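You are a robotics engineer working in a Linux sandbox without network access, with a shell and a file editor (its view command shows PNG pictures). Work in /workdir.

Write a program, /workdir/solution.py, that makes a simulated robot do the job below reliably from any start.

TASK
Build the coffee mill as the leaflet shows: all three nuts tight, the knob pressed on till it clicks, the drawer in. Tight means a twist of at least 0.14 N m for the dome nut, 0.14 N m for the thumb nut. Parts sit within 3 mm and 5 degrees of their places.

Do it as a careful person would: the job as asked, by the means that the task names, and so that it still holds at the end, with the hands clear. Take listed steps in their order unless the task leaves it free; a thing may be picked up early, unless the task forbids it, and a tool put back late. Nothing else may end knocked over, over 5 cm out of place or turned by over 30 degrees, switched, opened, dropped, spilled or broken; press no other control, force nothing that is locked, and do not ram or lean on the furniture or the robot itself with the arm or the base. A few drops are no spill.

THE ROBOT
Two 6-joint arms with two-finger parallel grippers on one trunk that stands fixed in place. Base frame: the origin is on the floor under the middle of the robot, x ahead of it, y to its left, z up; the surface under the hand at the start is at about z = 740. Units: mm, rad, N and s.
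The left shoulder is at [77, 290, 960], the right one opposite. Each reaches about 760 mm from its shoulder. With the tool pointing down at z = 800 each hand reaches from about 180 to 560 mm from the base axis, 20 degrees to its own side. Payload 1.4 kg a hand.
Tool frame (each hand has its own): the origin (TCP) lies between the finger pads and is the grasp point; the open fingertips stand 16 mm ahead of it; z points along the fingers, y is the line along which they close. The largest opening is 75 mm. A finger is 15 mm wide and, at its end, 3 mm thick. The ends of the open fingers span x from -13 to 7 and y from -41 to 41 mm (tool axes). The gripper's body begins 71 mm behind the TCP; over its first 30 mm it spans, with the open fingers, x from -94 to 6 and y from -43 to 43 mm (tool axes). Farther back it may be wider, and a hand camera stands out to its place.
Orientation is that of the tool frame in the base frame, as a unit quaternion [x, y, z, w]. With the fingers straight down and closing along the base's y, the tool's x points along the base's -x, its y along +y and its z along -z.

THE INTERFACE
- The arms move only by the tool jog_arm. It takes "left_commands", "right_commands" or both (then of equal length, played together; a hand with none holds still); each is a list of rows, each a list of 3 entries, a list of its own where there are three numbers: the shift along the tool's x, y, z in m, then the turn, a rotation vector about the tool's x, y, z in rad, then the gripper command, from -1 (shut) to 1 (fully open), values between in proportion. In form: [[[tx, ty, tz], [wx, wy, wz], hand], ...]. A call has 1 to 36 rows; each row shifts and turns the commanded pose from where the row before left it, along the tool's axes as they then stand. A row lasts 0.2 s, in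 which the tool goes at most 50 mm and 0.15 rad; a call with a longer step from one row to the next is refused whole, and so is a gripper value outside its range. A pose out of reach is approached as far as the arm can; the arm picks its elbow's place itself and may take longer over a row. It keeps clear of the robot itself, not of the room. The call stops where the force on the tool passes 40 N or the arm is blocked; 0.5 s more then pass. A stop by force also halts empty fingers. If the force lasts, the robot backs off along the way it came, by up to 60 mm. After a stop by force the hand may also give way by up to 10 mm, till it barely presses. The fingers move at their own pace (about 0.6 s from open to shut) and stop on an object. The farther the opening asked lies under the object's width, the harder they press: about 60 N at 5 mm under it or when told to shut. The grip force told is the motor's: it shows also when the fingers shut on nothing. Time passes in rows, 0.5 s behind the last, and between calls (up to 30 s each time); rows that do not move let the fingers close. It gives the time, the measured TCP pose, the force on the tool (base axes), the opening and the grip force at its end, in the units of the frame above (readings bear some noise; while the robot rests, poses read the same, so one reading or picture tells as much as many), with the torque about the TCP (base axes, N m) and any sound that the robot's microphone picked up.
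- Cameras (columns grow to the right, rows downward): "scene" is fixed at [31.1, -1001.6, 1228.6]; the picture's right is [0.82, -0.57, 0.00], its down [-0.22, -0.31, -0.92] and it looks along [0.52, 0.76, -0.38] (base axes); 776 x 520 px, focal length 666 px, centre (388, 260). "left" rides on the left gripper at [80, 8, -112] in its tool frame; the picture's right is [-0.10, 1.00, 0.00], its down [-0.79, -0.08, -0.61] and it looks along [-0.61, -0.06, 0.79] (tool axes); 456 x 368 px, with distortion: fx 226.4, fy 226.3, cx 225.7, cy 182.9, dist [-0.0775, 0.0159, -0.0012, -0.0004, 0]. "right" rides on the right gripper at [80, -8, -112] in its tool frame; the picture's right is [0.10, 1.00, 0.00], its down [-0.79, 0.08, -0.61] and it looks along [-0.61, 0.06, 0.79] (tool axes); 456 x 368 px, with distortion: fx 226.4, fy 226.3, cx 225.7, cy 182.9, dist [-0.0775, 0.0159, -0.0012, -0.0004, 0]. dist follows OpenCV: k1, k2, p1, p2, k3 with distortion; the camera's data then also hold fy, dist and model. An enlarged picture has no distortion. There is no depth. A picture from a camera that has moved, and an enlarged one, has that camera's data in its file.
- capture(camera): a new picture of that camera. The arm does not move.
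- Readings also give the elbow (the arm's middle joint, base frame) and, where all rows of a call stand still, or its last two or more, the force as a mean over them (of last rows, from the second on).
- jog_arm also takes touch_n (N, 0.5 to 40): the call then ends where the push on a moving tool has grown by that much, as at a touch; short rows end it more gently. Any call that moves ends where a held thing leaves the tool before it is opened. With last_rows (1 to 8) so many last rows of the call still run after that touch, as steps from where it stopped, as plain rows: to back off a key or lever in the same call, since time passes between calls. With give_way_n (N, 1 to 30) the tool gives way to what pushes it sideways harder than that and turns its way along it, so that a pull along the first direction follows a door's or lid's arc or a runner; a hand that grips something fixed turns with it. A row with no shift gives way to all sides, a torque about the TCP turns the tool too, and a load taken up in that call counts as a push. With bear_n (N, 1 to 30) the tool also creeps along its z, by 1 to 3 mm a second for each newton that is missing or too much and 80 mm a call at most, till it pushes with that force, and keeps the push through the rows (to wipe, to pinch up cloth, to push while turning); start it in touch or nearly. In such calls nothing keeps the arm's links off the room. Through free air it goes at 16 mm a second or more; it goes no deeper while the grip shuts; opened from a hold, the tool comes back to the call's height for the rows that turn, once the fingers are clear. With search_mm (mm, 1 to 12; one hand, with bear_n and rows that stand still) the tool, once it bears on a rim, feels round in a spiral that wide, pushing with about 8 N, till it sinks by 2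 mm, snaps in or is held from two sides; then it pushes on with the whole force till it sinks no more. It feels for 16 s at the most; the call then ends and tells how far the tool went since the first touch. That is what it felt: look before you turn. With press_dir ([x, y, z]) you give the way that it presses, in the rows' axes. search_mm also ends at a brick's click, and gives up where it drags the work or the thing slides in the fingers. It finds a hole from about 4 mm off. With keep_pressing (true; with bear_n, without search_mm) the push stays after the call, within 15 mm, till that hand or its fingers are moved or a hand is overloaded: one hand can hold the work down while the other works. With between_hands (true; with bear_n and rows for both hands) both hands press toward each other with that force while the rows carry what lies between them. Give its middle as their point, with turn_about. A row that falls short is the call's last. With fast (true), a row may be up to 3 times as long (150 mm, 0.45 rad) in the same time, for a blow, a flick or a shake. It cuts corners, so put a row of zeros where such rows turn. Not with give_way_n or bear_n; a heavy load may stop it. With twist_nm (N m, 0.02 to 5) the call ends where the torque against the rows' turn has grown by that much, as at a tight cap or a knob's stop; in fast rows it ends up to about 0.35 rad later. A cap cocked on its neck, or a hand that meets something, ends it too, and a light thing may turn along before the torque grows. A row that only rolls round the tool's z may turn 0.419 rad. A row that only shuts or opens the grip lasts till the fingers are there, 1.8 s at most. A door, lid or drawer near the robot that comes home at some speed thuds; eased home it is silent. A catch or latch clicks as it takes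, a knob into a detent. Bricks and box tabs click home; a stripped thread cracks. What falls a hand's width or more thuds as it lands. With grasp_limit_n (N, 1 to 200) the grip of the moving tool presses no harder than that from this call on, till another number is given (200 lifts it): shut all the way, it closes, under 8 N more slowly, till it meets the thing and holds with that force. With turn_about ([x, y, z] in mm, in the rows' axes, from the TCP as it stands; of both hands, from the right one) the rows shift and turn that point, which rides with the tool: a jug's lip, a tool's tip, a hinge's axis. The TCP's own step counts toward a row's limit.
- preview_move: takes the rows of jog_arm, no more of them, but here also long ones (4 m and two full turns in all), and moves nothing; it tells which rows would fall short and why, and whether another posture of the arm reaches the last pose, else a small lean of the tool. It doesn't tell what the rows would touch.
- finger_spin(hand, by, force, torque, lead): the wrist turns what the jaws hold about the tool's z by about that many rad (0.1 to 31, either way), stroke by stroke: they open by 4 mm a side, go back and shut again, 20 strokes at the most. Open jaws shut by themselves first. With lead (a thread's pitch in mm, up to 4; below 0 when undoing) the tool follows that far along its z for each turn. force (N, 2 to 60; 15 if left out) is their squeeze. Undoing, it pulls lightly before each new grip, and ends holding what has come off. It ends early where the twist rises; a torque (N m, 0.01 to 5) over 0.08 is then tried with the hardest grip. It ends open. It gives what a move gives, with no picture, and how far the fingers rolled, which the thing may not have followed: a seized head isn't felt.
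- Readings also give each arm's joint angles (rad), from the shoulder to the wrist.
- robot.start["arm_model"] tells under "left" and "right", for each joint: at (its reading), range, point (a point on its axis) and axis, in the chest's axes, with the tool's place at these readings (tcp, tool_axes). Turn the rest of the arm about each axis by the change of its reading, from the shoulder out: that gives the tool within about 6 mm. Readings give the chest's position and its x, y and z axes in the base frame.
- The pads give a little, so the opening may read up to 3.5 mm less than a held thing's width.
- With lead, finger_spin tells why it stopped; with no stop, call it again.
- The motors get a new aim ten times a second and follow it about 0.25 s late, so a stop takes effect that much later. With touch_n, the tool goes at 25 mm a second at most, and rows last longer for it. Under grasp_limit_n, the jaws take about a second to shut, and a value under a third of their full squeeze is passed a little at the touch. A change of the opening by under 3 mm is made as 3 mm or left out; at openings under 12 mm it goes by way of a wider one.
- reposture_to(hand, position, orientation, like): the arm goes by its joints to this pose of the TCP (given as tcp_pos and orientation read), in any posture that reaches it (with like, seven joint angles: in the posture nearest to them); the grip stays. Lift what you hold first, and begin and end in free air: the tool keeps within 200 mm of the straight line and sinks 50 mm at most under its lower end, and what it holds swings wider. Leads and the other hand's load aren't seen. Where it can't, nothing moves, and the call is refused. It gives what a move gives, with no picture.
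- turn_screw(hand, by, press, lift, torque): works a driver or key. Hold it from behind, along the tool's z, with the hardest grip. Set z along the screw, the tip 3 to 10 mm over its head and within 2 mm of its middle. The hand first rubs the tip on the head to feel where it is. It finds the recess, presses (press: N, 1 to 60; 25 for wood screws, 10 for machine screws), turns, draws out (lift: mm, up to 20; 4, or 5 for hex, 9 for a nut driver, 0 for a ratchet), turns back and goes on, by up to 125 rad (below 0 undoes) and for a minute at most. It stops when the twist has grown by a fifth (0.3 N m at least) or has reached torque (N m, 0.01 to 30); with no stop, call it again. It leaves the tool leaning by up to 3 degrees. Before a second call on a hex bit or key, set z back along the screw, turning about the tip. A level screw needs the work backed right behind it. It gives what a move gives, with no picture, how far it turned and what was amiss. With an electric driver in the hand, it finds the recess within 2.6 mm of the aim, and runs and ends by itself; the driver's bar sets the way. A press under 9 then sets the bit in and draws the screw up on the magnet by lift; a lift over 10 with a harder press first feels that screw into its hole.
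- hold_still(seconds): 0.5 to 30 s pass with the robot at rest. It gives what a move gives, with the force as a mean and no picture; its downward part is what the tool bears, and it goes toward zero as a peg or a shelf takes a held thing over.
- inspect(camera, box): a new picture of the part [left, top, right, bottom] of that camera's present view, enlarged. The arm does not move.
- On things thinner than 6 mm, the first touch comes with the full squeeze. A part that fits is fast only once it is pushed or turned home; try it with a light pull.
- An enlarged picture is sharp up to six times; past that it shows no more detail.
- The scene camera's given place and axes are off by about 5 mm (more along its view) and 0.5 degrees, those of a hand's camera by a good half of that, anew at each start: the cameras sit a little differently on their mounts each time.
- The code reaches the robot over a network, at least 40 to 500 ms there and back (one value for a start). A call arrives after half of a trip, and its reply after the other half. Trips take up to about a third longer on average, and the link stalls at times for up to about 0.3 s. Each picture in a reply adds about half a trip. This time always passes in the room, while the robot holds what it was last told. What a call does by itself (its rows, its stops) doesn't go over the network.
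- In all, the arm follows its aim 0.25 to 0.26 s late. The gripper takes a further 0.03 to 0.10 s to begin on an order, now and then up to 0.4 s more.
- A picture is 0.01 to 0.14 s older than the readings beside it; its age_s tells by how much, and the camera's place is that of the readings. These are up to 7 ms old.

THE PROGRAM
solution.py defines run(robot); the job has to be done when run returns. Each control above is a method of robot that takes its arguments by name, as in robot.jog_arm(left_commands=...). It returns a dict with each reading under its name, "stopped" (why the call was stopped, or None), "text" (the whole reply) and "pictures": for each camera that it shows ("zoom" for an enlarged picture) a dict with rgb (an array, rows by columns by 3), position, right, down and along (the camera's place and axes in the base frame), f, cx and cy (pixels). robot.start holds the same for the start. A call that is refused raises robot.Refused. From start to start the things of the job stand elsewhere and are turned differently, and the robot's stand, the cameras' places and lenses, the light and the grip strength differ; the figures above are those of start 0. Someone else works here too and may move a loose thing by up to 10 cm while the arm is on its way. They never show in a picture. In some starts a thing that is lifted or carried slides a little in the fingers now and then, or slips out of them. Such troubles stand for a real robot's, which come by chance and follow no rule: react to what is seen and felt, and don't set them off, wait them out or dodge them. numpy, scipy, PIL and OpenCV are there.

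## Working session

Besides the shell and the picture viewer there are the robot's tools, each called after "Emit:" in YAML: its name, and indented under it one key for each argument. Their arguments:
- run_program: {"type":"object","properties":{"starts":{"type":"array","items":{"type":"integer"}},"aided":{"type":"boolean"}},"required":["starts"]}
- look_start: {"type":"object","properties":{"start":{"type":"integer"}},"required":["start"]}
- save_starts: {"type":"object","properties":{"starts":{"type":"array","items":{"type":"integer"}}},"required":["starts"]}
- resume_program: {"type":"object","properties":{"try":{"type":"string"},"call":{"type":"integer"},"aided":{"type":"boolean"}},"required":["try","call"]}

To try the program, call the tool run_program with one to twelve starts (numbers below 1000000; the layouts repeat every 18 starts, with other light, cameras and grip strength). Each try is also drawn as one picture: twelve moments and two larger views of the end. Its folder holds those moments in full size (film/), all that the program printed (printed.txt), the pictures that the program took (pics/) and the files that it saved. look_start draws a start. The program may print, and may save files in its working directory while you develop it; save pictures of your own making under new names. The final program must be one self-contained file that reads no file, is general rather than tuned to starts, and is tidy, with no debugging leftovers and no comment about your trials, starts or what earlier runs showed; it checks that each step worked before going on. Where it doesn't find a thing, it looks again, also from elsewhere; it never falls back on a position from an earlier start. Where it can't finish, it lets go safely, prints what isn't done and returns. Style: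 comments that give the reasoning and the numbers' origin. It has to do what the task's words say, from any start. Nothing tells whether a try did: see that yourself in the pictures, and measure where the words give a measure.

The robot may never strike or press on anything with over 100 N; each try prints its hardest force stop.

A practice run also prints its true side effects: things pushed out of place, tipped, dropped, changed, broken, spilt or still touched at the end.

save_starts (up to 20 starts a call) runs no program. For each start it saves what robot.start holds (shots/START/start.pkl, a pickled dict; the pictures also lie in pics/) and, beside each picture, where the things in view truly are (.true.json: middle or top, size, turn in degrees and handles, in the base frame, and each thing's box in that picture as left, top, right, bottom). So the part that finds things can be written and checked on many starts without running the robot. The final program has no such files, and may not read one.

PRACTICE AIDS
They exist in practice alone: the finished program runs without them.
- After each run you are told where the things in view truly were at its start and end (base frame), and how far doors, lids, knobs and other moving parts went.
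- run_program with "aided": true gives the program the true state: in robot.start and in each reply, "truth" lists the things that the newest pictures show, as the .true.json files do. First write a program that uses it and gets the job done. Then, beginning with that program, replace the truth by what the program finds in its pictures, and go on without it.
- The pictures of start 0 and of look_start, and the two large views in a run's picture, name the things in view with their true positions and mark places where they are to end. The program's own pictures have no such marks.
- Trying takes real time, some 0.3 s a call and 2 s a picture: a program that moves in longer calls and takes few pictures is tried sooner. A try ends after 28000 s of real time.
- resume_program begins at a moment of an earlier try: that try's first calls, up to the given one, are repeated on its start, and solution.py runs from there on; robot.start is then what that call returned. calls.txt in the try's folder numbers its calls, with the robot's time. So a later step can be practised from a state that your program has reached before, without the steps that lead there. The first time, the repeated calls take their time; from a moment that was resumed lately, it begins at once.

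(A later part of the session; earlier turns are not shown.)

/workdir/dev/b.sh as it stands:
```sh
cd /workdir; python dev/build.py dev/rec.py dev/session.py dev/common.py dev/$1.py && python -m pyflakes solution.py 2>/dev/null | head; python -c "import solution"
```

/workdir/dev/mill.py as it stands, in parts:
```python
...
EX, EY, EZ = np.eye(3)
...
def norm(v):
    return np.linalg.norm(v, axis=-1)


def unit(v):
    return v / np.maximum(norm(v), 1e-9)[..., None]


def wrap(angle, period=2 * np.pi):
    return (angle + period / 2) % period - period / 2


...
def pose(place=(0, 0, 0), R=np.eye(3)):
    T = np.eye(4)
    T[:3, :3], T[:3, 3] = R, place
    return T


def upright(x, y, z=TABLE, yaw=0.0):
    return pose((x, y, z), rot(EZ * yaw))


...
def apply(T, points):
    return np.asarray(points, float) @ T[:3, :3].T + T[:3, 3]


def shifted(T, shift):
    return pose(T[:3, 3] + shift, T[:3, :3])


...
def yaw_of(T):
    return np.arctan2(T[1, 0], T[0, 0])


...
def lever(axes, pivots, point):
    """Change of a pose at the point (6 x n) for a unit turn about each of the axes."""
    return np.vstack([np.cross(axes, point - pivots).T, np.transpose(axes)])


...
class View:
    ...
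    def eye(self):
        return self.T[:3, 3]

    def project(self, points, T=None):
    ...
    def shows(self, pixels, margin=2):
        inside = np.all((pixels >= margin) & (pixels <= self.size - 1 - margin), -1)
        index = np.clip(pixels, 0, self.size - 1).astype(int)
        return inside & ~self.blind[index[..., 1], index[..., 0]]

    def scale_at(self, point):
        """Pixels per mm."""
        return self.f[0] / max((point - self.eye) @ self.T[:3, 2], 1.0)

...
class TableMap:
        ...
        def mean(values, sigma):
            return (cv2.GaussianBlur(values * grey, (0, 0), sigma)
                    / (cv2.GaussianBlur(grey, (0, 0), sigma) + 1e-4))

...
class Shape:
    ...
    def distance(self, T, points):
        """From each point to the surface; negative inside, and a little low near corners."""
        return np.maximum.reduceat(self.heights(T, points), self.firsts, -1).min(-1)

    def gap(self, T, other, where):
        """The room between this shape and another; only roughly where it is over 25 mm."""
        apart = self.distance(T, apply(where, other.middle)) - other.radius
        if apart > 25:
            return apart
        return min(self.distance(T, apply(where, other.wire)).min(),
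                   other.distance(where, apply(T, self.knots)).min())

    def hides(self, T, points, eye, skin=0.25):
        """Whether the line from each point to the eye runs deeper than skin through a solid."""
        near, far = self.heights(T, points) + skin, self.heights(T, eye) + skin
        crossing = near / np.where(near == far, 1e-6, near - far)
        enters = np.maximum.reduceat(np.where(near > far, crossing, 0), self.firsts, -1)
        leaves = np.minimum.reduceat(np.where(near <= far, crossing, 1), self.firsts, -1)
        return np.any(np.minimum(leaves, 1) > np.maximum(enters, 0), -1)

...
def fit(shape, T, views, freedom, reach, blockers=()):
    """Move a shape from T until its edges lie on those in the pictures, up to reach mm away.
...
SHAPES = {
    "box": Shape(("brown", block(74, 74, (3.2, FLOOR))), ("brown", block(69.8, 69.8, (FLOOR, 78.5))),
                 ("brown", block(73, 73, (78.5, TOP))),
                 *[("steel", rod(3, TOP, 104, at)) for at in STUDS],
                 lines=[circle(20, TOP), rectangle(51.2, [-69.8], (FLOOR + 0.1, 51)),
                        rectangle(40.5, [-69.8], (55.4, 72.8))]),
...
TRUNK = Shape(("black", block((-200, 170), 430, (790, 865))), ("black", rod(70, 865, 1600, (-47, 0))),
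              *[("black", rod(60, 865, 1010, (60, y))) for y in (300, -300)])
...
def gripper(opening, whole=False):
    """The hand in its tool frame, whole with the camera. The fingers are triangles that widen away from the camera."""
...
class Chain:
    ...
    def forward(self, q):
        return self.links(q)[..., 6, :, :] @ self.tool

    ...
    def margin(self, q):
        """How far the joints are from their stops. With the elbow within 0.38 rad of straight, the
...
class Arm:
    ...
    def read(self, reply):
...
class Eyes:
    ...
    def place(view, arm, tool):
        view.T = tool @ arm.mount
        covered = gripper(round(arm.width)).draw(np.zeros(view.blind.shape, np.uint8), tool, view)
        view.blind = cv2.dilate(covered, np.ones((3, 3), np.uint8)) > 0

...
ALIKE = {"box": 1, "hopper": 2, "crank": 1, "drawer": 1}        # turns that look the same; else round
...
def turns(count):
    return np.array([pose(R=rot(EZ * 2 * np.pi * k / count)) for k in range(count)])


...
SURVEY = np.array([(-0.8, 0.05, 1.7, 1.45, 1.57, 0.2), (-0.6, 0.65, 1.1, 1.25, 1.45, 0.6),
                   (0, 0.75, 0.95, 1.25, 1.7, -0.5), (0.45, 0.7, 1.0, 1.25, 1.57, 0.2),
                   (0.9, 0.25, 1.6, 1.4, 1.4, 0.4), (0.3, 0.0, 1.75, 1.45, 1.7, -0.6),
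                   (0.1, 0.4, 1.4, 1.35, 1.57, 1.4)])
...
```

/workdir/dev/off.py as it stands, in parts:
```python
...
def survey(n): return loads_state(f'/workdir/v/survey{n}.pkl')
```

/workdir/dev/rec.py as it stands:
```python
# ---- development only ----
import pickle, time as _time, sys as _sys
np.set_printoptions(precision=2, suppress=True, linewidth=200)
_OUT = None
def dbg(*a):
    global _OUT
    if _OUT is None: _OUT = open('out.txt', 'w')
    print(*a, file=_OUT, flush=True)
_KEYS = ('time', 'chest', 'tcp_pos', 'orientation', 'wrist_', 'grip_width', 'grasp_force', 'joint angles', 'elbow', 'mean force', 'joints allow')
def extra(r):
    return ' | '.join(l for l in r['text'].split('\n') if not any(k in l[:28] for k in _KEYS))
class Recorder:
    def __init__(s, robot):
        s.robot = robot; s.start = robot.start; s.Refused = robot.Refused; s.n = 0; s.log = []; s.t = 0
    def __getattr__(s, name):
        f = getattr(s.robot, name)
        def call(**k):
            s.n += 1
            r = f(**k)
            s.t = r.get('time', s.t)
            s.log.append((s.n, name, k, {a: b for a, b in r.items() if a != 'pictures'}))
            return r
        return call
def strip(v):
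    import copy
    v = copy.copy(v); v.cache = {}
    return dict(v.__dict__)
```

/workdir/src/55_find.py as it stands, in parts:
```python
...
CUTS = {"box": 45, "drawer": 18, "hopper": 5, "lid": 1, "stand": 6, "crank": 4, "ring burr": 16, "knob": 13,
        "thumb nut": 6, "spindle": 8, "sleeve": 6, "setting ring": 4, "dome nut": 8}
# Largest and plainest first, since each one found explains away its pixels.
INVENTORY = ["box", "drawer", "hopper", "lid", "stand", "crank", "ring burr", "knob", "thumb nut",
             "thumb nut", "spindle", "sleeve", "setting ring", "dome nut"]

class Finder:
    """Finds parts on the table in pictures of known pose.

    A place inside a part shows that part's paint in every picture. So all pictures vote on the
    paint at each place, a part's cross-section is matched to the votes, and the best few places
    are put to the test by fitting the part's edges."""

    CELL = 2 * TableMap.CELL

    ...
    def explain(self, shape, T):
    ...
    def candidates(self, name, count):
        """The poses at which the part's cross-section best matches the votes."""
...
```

View /workdir/v/a.png

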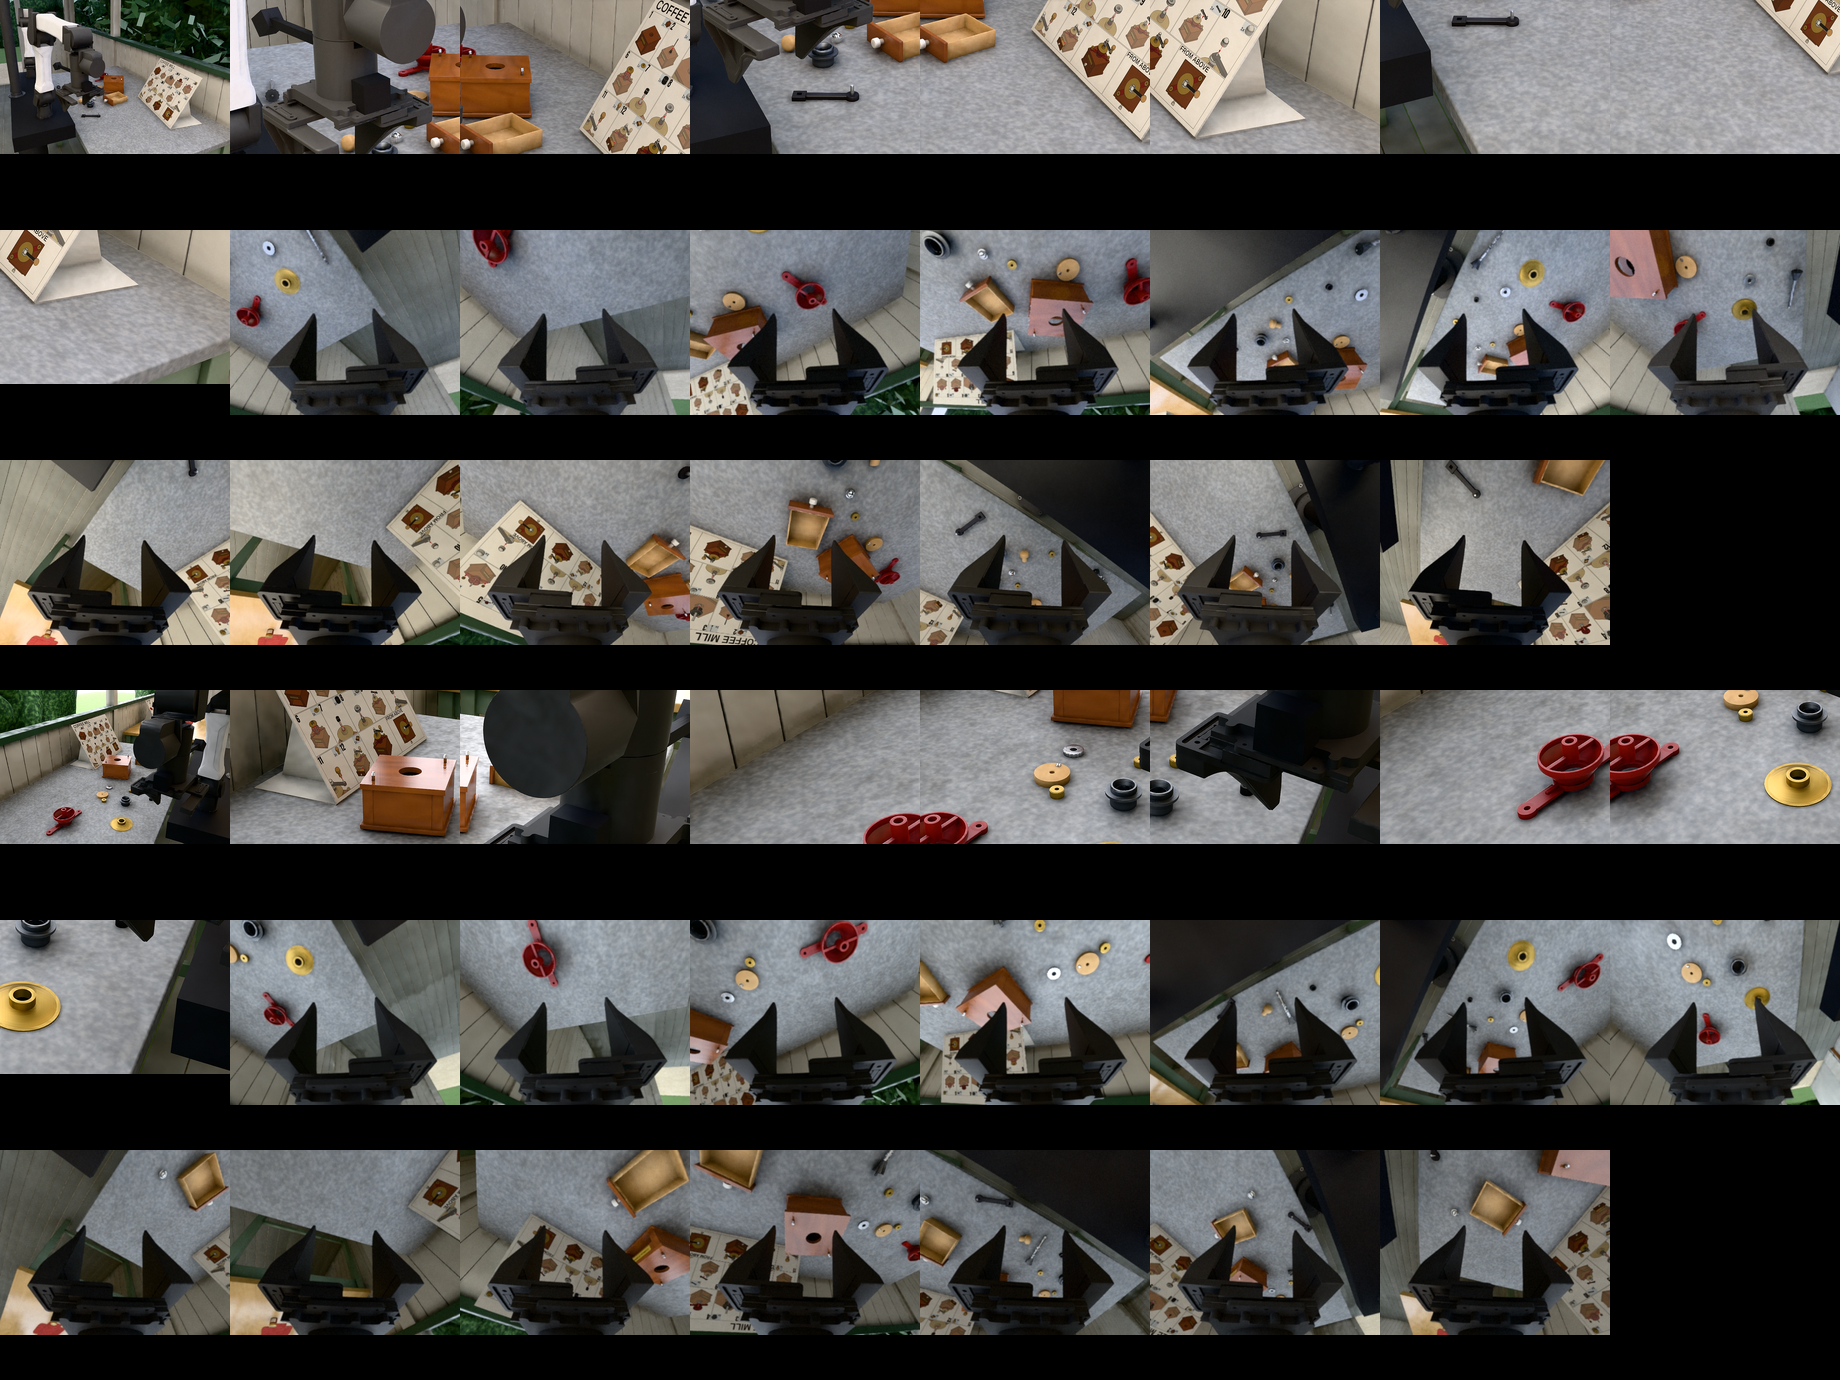

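```bash
cd /workdir; export OMP_NUM_THREADS=1 OPENBLAS_NUM_THREADS=1; cat > dev/t18.py <<'E'
from off import *
job,views,things=survey(4); v=views[-1]; print(job.left.chain.low,job.left.chain.high)
G=np.array([(x,y,745.) for x in range(220,781,20) for y in range(-580,581,20)]); G=G[np.minimum(norm(G[:,:2]-(60,300)),norm(G[:,:2]-(60,-300)))<730]
BOX=upright(590,10)
def cover(q):
    out=0
    for a in job.arms:
        T=a.chain.forward(q); job.eyes.place(v,a,T); p=v.project(G); ok=v.shows(p,8)&((G-v.eye)@v.T[:3,2]>50)
        ok&=~TRUNK.hides(np.eye(4),G,v.eye)&~SHAPES['box'].hides(BOX,G,v.eye)
        out=out+ok*np.minimum(v.f[0]*1.5*(v.eye[2]-740)/norm(G-v.eye)**2,1.2)
    return out
free=SHAPES['box'].distance(BOX,G+[0,0,5])>20
val=lambda c: -np.mean(1/(c[free]+0.5))
C=[cover(q) for q in SURVEY]; print([a.round() for a in job.left.chain.forward(SURVEY)[:,:3,3]]); base=sum(C); print(val(base),[round(val(base-c),3) for c in C])
rng=np.random.default_rng(0); cand=[]
while len(cand)<900:
    q=np.round(rng.uniform([-0.8,-0.2,0.75,0.9,1.1,-1.7],[1.0,0.9,2.0,1.45,2.0,1.7])*20)/20; T=job.left.chain.forward(q)
    low=apply(T,gripper(75,True).knots)
    if job.left.chain.margin(q)>0.1 and 955<low[:,2].min()<1020 and low[:,0].max()<640 and low[:,1].min()>-130 and TRUNK.gap(np.eye(4),gripper(75,True),T)>40: cand.append((q,cover(q)))
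cur=list(zip(SURVEY,C))
for it in range(3):
    q,c=max(cand,key=lambda e:val(sum(c for _,c in cur)+e[1])); cur.append((q,c)); tot=sum(c for _,c in cur); print(q,job.left.chain.forward(q)[:3,3].round(),val(tot),np.percentile(tot[free],[1,5,25,50]))
print([round(val(tot-c),3) for _,c in cur]); print(np.percentile(base[free],[1,5,25,50]))
E
python dev/t18.py
```

```text
[-2.58 -1.54  0.03 -1.54  0.03 -2.06] [3.02 2.06 3.05 1.54 3.11 2.06]
[array([ 225.,  457., 1002.]), array([439., 505., 947.]), array([518., 342., 942.]), array([456.,  99., 946.]), array([193.,  59., 977.]), array([ 285.,  279., 1006.]), array([419., 220., 966.])]
-0.38827554795076097 [np.float64(-0.443), np.float64(-0.45), np.float64(-0.442), np.float64(-0.447), np.float64(-0.475), np.float64(-0.446), np.float64(-0.458)]
[ 0.   -0.15  1.8   1.3   1.4   0.05] [ 292.  270. 1020.] -0.3266944110437626 [0.69 1.47 2.23 2.92]
[-0.25  0.1   1.6   1.35  1.45 -1.  ] [ 342.  389. 1006.] -0.2833097083995386 [0.93 1.65 2.51 3.51]
[-0.    0.3   1.5   1.35  1.85 -1.65] [412. 388. 993.] -0.25084928429166903 [1.35 1.91 2.98 4.04]
[np.float64(-0.271), np.float64(-0.276), np.float64(-0.275), np.float64(-0.275), np.float64(-0.272), np.float64(-0.272), np.float64(-0.277), np.float64(-0.286), np.float64(-0.285), np.float64(-0.283)]
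[0.43 1.12 1.75 2.4 ]
```

```bash
cd /workdir; export OMP_NUM_THREADS=1 OPENBLAS_NUM_THREADS=1; cat >> src/55_find.py <<'E'

    def best_views(self, shape, T, count=4):
        points = apply(T, shape.knots[::len(shape.knots) // 20 + 1])

        def worth(view):
            seen = view.shows(view.project(points), 5) & ((points - view.eye) @ view.T[:3, 2] > 30)
            for solid, where in self.solids:
                seen &= ~solid.hides(where, points, view.eye)
            return seen.mean() ** 2 * min(view.scale_at(points.mean(0)), 1.3)

        return sorted(self.views, key=worth)[-count:]

    def test(self, name, T):
        """Fit a part's edges from about the pose T; gives the pose, and how well they fit."""
        shape, middle = SHAPES[name], apply(T, SHAPES[name].middle)
        views = self.best_views(shape, T)
        blockers = [solid for solid in self.solids if solid[0].distance(solid[1], middle) < 200]
        starts = [pose(middle) @ turn @ shifted(T, -middle) for turn in turns(MISTAKEN.get(name, 1))]
        return max((fit(shape, start, views, leeway(name, start), 8, blockers) for start in starts),
                   key=lambda result: result[1])

    def find(self, name):
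        results = [(*self.test(name, T), vote) for vote, T in self.candidates(name, 4)]
        return sorted(results, key=lambda result: -result[1] - result[2])
E
python - <<'E'
s=open('src/55_find.py').read()
s=s.replace('''# Largest and''','''MISTAKEN = {"box": 4, "spindle": 2, "crank": 2, "drawer": 2, "knob": 6}       # turns that the votes can't tell apart
# Largest and''')
s=s.replace('''class Finder:''','''def leeway(name, T):
    """How a part on the table may be off. The long spindle may rest with its tip on another."""
    middle = apply(T, SHAPES[name].middle)
    ways = [np.eye(6)[:, :2] * 6, lever([EZ], middle, T[:3, 3]) * (0.3 if name == "knob" else 0.08)]
    if name == "spindle":
        ways.append(lever([unit(np.cross(EZ, T[:3, 2]))], apply(T, (0, 0, 7)), T[:3, 3]) * 0.06)
    return np.hstack(ways)


class Finder:''')
open('src/55_find.py','w').write(s)
E
sh dev/b.sh e8; cat > dev/t19.py <<'E'
from off import *
import time
for n in map(int,sys.argv[1:]):
    job,views,things=survey(n); t=time.time(); F=Finder(job.eyes.map,views,[(TRUNK,np.eye(4))]); out=[]
    for name in INVENTORY:
        res=F.find(name); T,b,vt=res[0]; F.explain(SHAPES[name],T); m=apply(T,SHAPES[name].middle)
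        th=min([x for x in things if x.name==name],key=lambda x:norm(x.middle-m),default=None)
        err=norm((th.middle-m)[:2]) if th else 0
        dy=0 if th is None or (name not in ALIKE and name!='spindle') else np.degrees(wrap(yaw_of(T)-yaw_of(th.T),2*np.pi/ALIKE.get(name,1)))
        k=2 if name=='thumb nut' and not any(o.startswith('thum') for o in out) else 1
        out.append(f"{name[:4]} {b:.2f}+{vt:.2f}/{res[k][1]:.2f}+{res[k][2]:.2f}"+(f" !!{err:.0f},{dy:.0f}" if err>10 or abs(dy)>5 else ''))
    print(n,f'{time.time()-t:.0f}s',' | '.join(out).replace('0.','.'),flush=True)
E
(python dev/t19.py 0 1 2 3 4 5 6 7 8 > /tmp/a.txt 2>&1 &  python dev/t19.py 9 10 11 12 13 14 15 16 17 > /tmp/b.txt 2>&1; wait); cat /tmp/a.txt /tmp/b.txt
```

```text
0 13s box .07+.29/.09+.25 !!86,-179 | draw .53+.43/.15+.46 | hopp .68+.44/.24+.29 | lid .56+.66/.13+.15 | stan .61+.48/.11+.48 | cran .79+.71/.24+.25 | ring .30+.39/.12+.37 | knob .56+.74/.31+.48 | thum .53+.63/.28+.49 | thum .61+.45/.28+.49 | spin .28+.57/.24+.55 !!589,-67 | slee .59+.63/.41+.37 | sett .27+.42/.17+.43 !!204,0 | dome .18+.52/.19+.43 !!209,0
1 11s box .25+.33/.21+.30 !!43,0 | draw .72+.54/.44+.52 | hopp .63+.44/.17+.35 | lid .42+.60/.21+.12 | stan .83+.69/.18+.48 | cran .79+.79/.24+.25 | ring .22+.42/.24+.39 !!15,0 | knob .72+.78/.30+.38 | thum .77+.74/.30+.41 | thum .31+.40/.30+.41 !!366,0 | spin .30+.54/.34+.50 !!663,-170 | slee .28+.50/.29+.33 !!387,0 | sett .72+.50/.17+.42 | dome .18+.53/.20+.46 !!590,0
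2 13s box .09+.26/.10+.22 !!59,-177 | draw .67+.63/.43+.58 | hopp .78+.52/.29+.32 | lid .78+.79/.30+.13 | stan .87+.83/.25+.33 | cran .83+.78/.27+.33 | ring .35+.46/.15+.53 | knob .73+.84/.32+.48 | thum .77+.77/.33+.50 | thum .80+.74/.33+.50 | spin .29+.48/.18+.59 !!735,-88 | slee .88+.83/.41+.42 | sett .79+.68/.20+.59 | dome .16+.59/.18+.55 !!267,0
3 13s box .23+.34/.13+.36 !!38,-20 | draw .68+.58/.26+.63 | hopp .76+.53/.19+.27 | lid .80+.79/.20+.21 | stan .80+.60/.24+.45 | cran .84+.75/.29+.41 | ring .28+.43/.21+.37 !!13,0 | knob .62+.87/.40+.54 | thum .85+.80/.33+.69 | thum .86+.77/.33+.69 | spin .32+.48/.31+.48 !!219,-1 | slee .76+.77/.45+.38 | sett .67+.40/.29+.46 | dome .16+.51/.17+.49 !!270,0
4 14s box .16+.36/.17+.19 !!98,-176 | draw .13+.50/.11+.48 !!22,-6 | hopp .52+.40/.22+.39 | lid .40+.58/.17+.22 | stan .65+.58/.18+.34 | cran .74+.66/.25+.29 | ring .26+.39/.15+.44 | knob .48+.58/.26+.47 | thum .47+.53/.24+.46 | thum .25+.45/.24+.46 !!431,0 | spin .33+.55/.31+.55 !!717,-174 | slee .29+.53/.26+.43 | sett .38+.45/.24+.51 | dome .23+.53/.15+.57 !!240,0
5 12s box .09+.23/.10+.18 !!60,91 | draw .54+.59/.17+.62 | hopp .74+.47/.18+.36 | lid .71+.81/.24+.11 | stan .85+.72/.14+.45 | cran .84+.73/.30+.37 | ring .67+.49/.13+.57 | knob .57+.79/.28+.40 | thum .69+.81/.32+.42 | thum .73+.76/.32+.42 | spin .28+.51/.27+.53 !!558,-143 | slee .80+.83/.29+.55 | sett .68+.53/.14+.64 | dome .03+.66/.13+.56 !!391,0
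6 14s box .10+.29/.17+.16 !!81,-88 | draw .24+.33/.21+.34 !!28,-180 | hopp .19+.25/.13+.18 !!24,-17 | lid .50+.54/.18+.17 | stan .84+.70/.24+.36 | cran .24+.30/.25+.29 !!518,110 | ring .16+.39/.20+.34 !!71,0 | knob .32+.50/.29+.40 !!386,0 | thum .39+.45/.30+.38 | thum .29+.54/.30+.38 !!189,0 | spin .26+.47/.26+.42 !!596,-59 | slee .42+.34/.26+.37 !!68,0 | sett .19+.44/.15+.32 !!240,0 | dome .17+.38/.20+.34 !!428,0
7 14s box .12+.25/.09+.25 !!65,-92 | draw .38+.50/.36+.51 !!29,-180 | hopp .73+.54/.20+.35 | lid .83+.76/.26+.16 | stan .85+.71/.31+.31 | cran .83+.69/.24+.29 | ring .28+.47/.14+.36 | knob .74+.76/.38+.40 | thum .88+.72/.32+.33 | thum .86+.69/.32+.33 | spin .32+.54/.28+.43 !!811,-118 | slee .70+.75/.24+.44 | sett .72+.46/.25+.52 | dome .15+.52/.12+.54 !!218,0
8 14s box .15+.16/.14+.16 !!358,-46 | draw .37+.67/.36+.63 !!12,-0 | hopp .66+.54/.21+.34 | lid .70+.69/.14+.23 | stan .40+.35/.15+.44 | cran .28+.52/.34+.31 | ring .28+.37/.18+.33 !!10,0 | knob .72+.79/.32+.54 | thum .77+.75/.21+.56 | thum .76+.74/.21+.56 | spin .32+.52/.32+.51 !!346,55 | slee .20+.47/.25+.39 !!687,0 | sett .22+.59/.18+.42 !!357,0 | dome .17+.52/.20+.48 !!204,0
9 12s box .11+.32/.11+.24 !!50,120 | draw .72+.64/.28+.59 | hopp .64+.45/.18+.30 | lid .68+.79/.21+.15 | stan .80+.72/.25+.31 | cran .87+.61/.22+.35 | ring .28+.43/.15+.48 !!15,0 | knob .61+.83/.34+.57 | thum .67+.80/.33+.62 | thum .64+.82/.33+.62 | spin .32+.47/.31+.43 !!333,-117 | slee .58+.73/.24+.50 | sett .67+.54/.25+.45 | dome .23+.51/.16+.58 !!373,0
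10 13s box .12+.25/.10+.27 !!52,4 | draw .32+.67/.17+.65 | hopp .72+.51/.25+.32 | lid .79+.81/.20+.19 | stan .82+.54/.15+.52 | cran .83+.77/.33+.35 | ring .17+.53/.20+.38 !!177,0 | knob .80+.83/.38+.42 | thum .52+.63/.34+.57 | thum .51+.60/.34+.57 | spin .31+.50/.33+.45 !!590,142 | slee .71+.77/.46+.37 | sett .21+.50/.20+.44 !!470,0 | dome .39+.54/.24+.59 !!588,0
11 14s box .16+.16/.16+.15 !!482,39 | draw .34+.50/.20+.51 !!11,-2 | hopp .25+.01/.19+.01 !!702,37 | lid .12+.10/.08+.08 !!437,0 | stan .23+.45/.35+.25 | cran .84+.73/.25+.38 | ring .26+.36/.12+.42 | knob .32+.45/.42+.14 !!252,0 | thum .35+.43/.36+.19 !!365,0 | thum .65+.08/.37+.20 !!643,0 | spin .33+.43/.26+.46 !!368,73 | slee .65+.73/.24+.32 | sett .16+.41/.15+.41 !!576,0 | dome .19+.60/.14+.50 !!507,0
12 14s box .12+.38/.15+.17 !!89,-86 | draw .46+.50/.36+.49 | hopp .61+.52/.18+.29 | lid .76+.79/.23+.11 | stan .79+.77/.24+.19 | cran .29+.30/.24+.34 | ring .20+.45/.20+.40 | knob .23+.37/.27+.26 | thum .79+.78/.29+.21 | thum .46+.60/.29+.21 | spin .22+.52/.19+.47 !!547,-95 | slee .46+.56/.22+.47 | sett .74+.62/.20+.43 | dome .19+.45/.14+.48 !!527,0
13 14s box .16+.44/.15+.17 !!75,178 | draw .43+.54/.31+.54 | hopp .56+.32/.17+.23 | lid .71+.82/.18+.22 | stan .78+.57/.26+.39 | cran .83+.61/.27+.38 | ring .36+.40/.15+.52 | knob .66+.77/.35+.52 | thum .82+.75/.23+.52 | thum .79+.68/.23+.52 | spin .24+.42/.24+.42 !!350,-139 | slee .70+.70/.32+.38 | sett .21+.47/.20+.47 !!295,0 | dome .20+.59/.18+.50 !!230,0
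14 13s box .14+.20/.12+.19 !!62,-91 | draw .34+.59/.21+.57 !!10,-0 | hopp .73+.51/.23+.31 | lid .77+.77/.21+.16 | stan .88+.73/.29+.41 | cran .91+.80/.29+.39 | ring .15+.56/.21+.42 !!120,0 | knob .68+.84/.36+.58 | thum .76+.80/.37+.61 | thum .74+.76/.37+.61 | spin .27+.50/.29+.47 !!639,-113 | slee .81+.80/.25+.41 | sett .81+.54/.24+.56 | dome .19+.51/.18+.52 !!260,0
15 15s box .12+.35/.16+.24 !!68,7 | draw .33+.54/.21+.55 | hopp .73+.47/.22+.25 | lid .80+.78/.17+.20 | stan .84+.56/.28+.53 | cran .88+.76/.34+.33 | ring .61+.38/.17+.49 | knob .78+.80/.36+.54 | thum .76+.75/.37+.47 | thum .82+.64/.37+.47 | spin .34+.53/.30+.55 !!650,-160 | slee .69+.74/.42+.51 | sett .77+.56/.23+.57 | dome .30+.51/.20+.50 !!492,0
16 14s box .17+.17/.17+.14 !!319,28 | draw .67+.64/.48+.64 | hopp .79+.50/.28+.35 | lid .80+.77/.23+.14 | stan .88+.85/.28+.42 | cran .83+.78/.22+.35 | ring .39+.49/.16+.51 | knob .78+.80/.38+.58 | thum .78+.79/.23+.53 | thum .78+.78/.23+.53 | spin .32+.57/.30+.57 !!705,-97 | slee .79+.77/.35+.43 | sett .65+.54/.23+.55 | dome .15+.61/.12+.53 !!123,0
17 14s box .11+.32/.15+.16 !!85,-92 | draw .32+.46/.32+.44 !!5,-180 | hopp .69+.46/.12+.31 | lid .87+.78/.25+.11 | stan .83+.72/.16+.43 | cran .84+.72/.31+.42 | ring .64+.43/.17+.44 | knob .74+.76/.34+.23 | thum .88+.48/.30+.23 | thum .74+.46/.30+.23 | spin .23+.53/.28+.44 !!611,21 | slee .59+.68/.33+.44 | sett .28+.56/.33+.47 !!406,0 | dome .13+.54/.12+.49 !!213,0
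```

```bash
cd /workdir; wc -l src/*.py; ls dev
```

```text
   117 src/10_geometry.py
   211 src/20_camera.py
   172 src/25_shapes.py
    80 src/26_parts.py
   401 src/30_arm.py
   129 src/40_eyes.py
   157 src/50_plan.py
   147 src/55_find.py
   287 src/60_hands.py
    28 src/68_seats.py
    43 src/70_job.py
   149 src/72_mill.py
   126 src/74_nuts.py
   209 src/76_top.py
  2256 total
__pycache__
anchor.py
b.sh
build.py
cal.py
cat.py
common.py
dry.py
e1.py
e10.py
e11.py
e2.py
e3.py
e4.py
e5.py
e6.py
e7.py
e8.py
e9.py
fingers.py
hyper.py
hyper2.py
lg.py
lib0.py
measure.py
mill.py
mont.py
o.sh
off.py
rec.py
resurvey.py
rz.py
s.py
session.py
t1.py
t10.py
t11.py
t12.py
t13.py
t14.py
t15.py
t16.py
t17.py
t18.py
t19.py
t2.py
t3.py
t4.py
t5.py
t6.py
t7.py
t8.py
t9.py
tools.py
vis0.py
```

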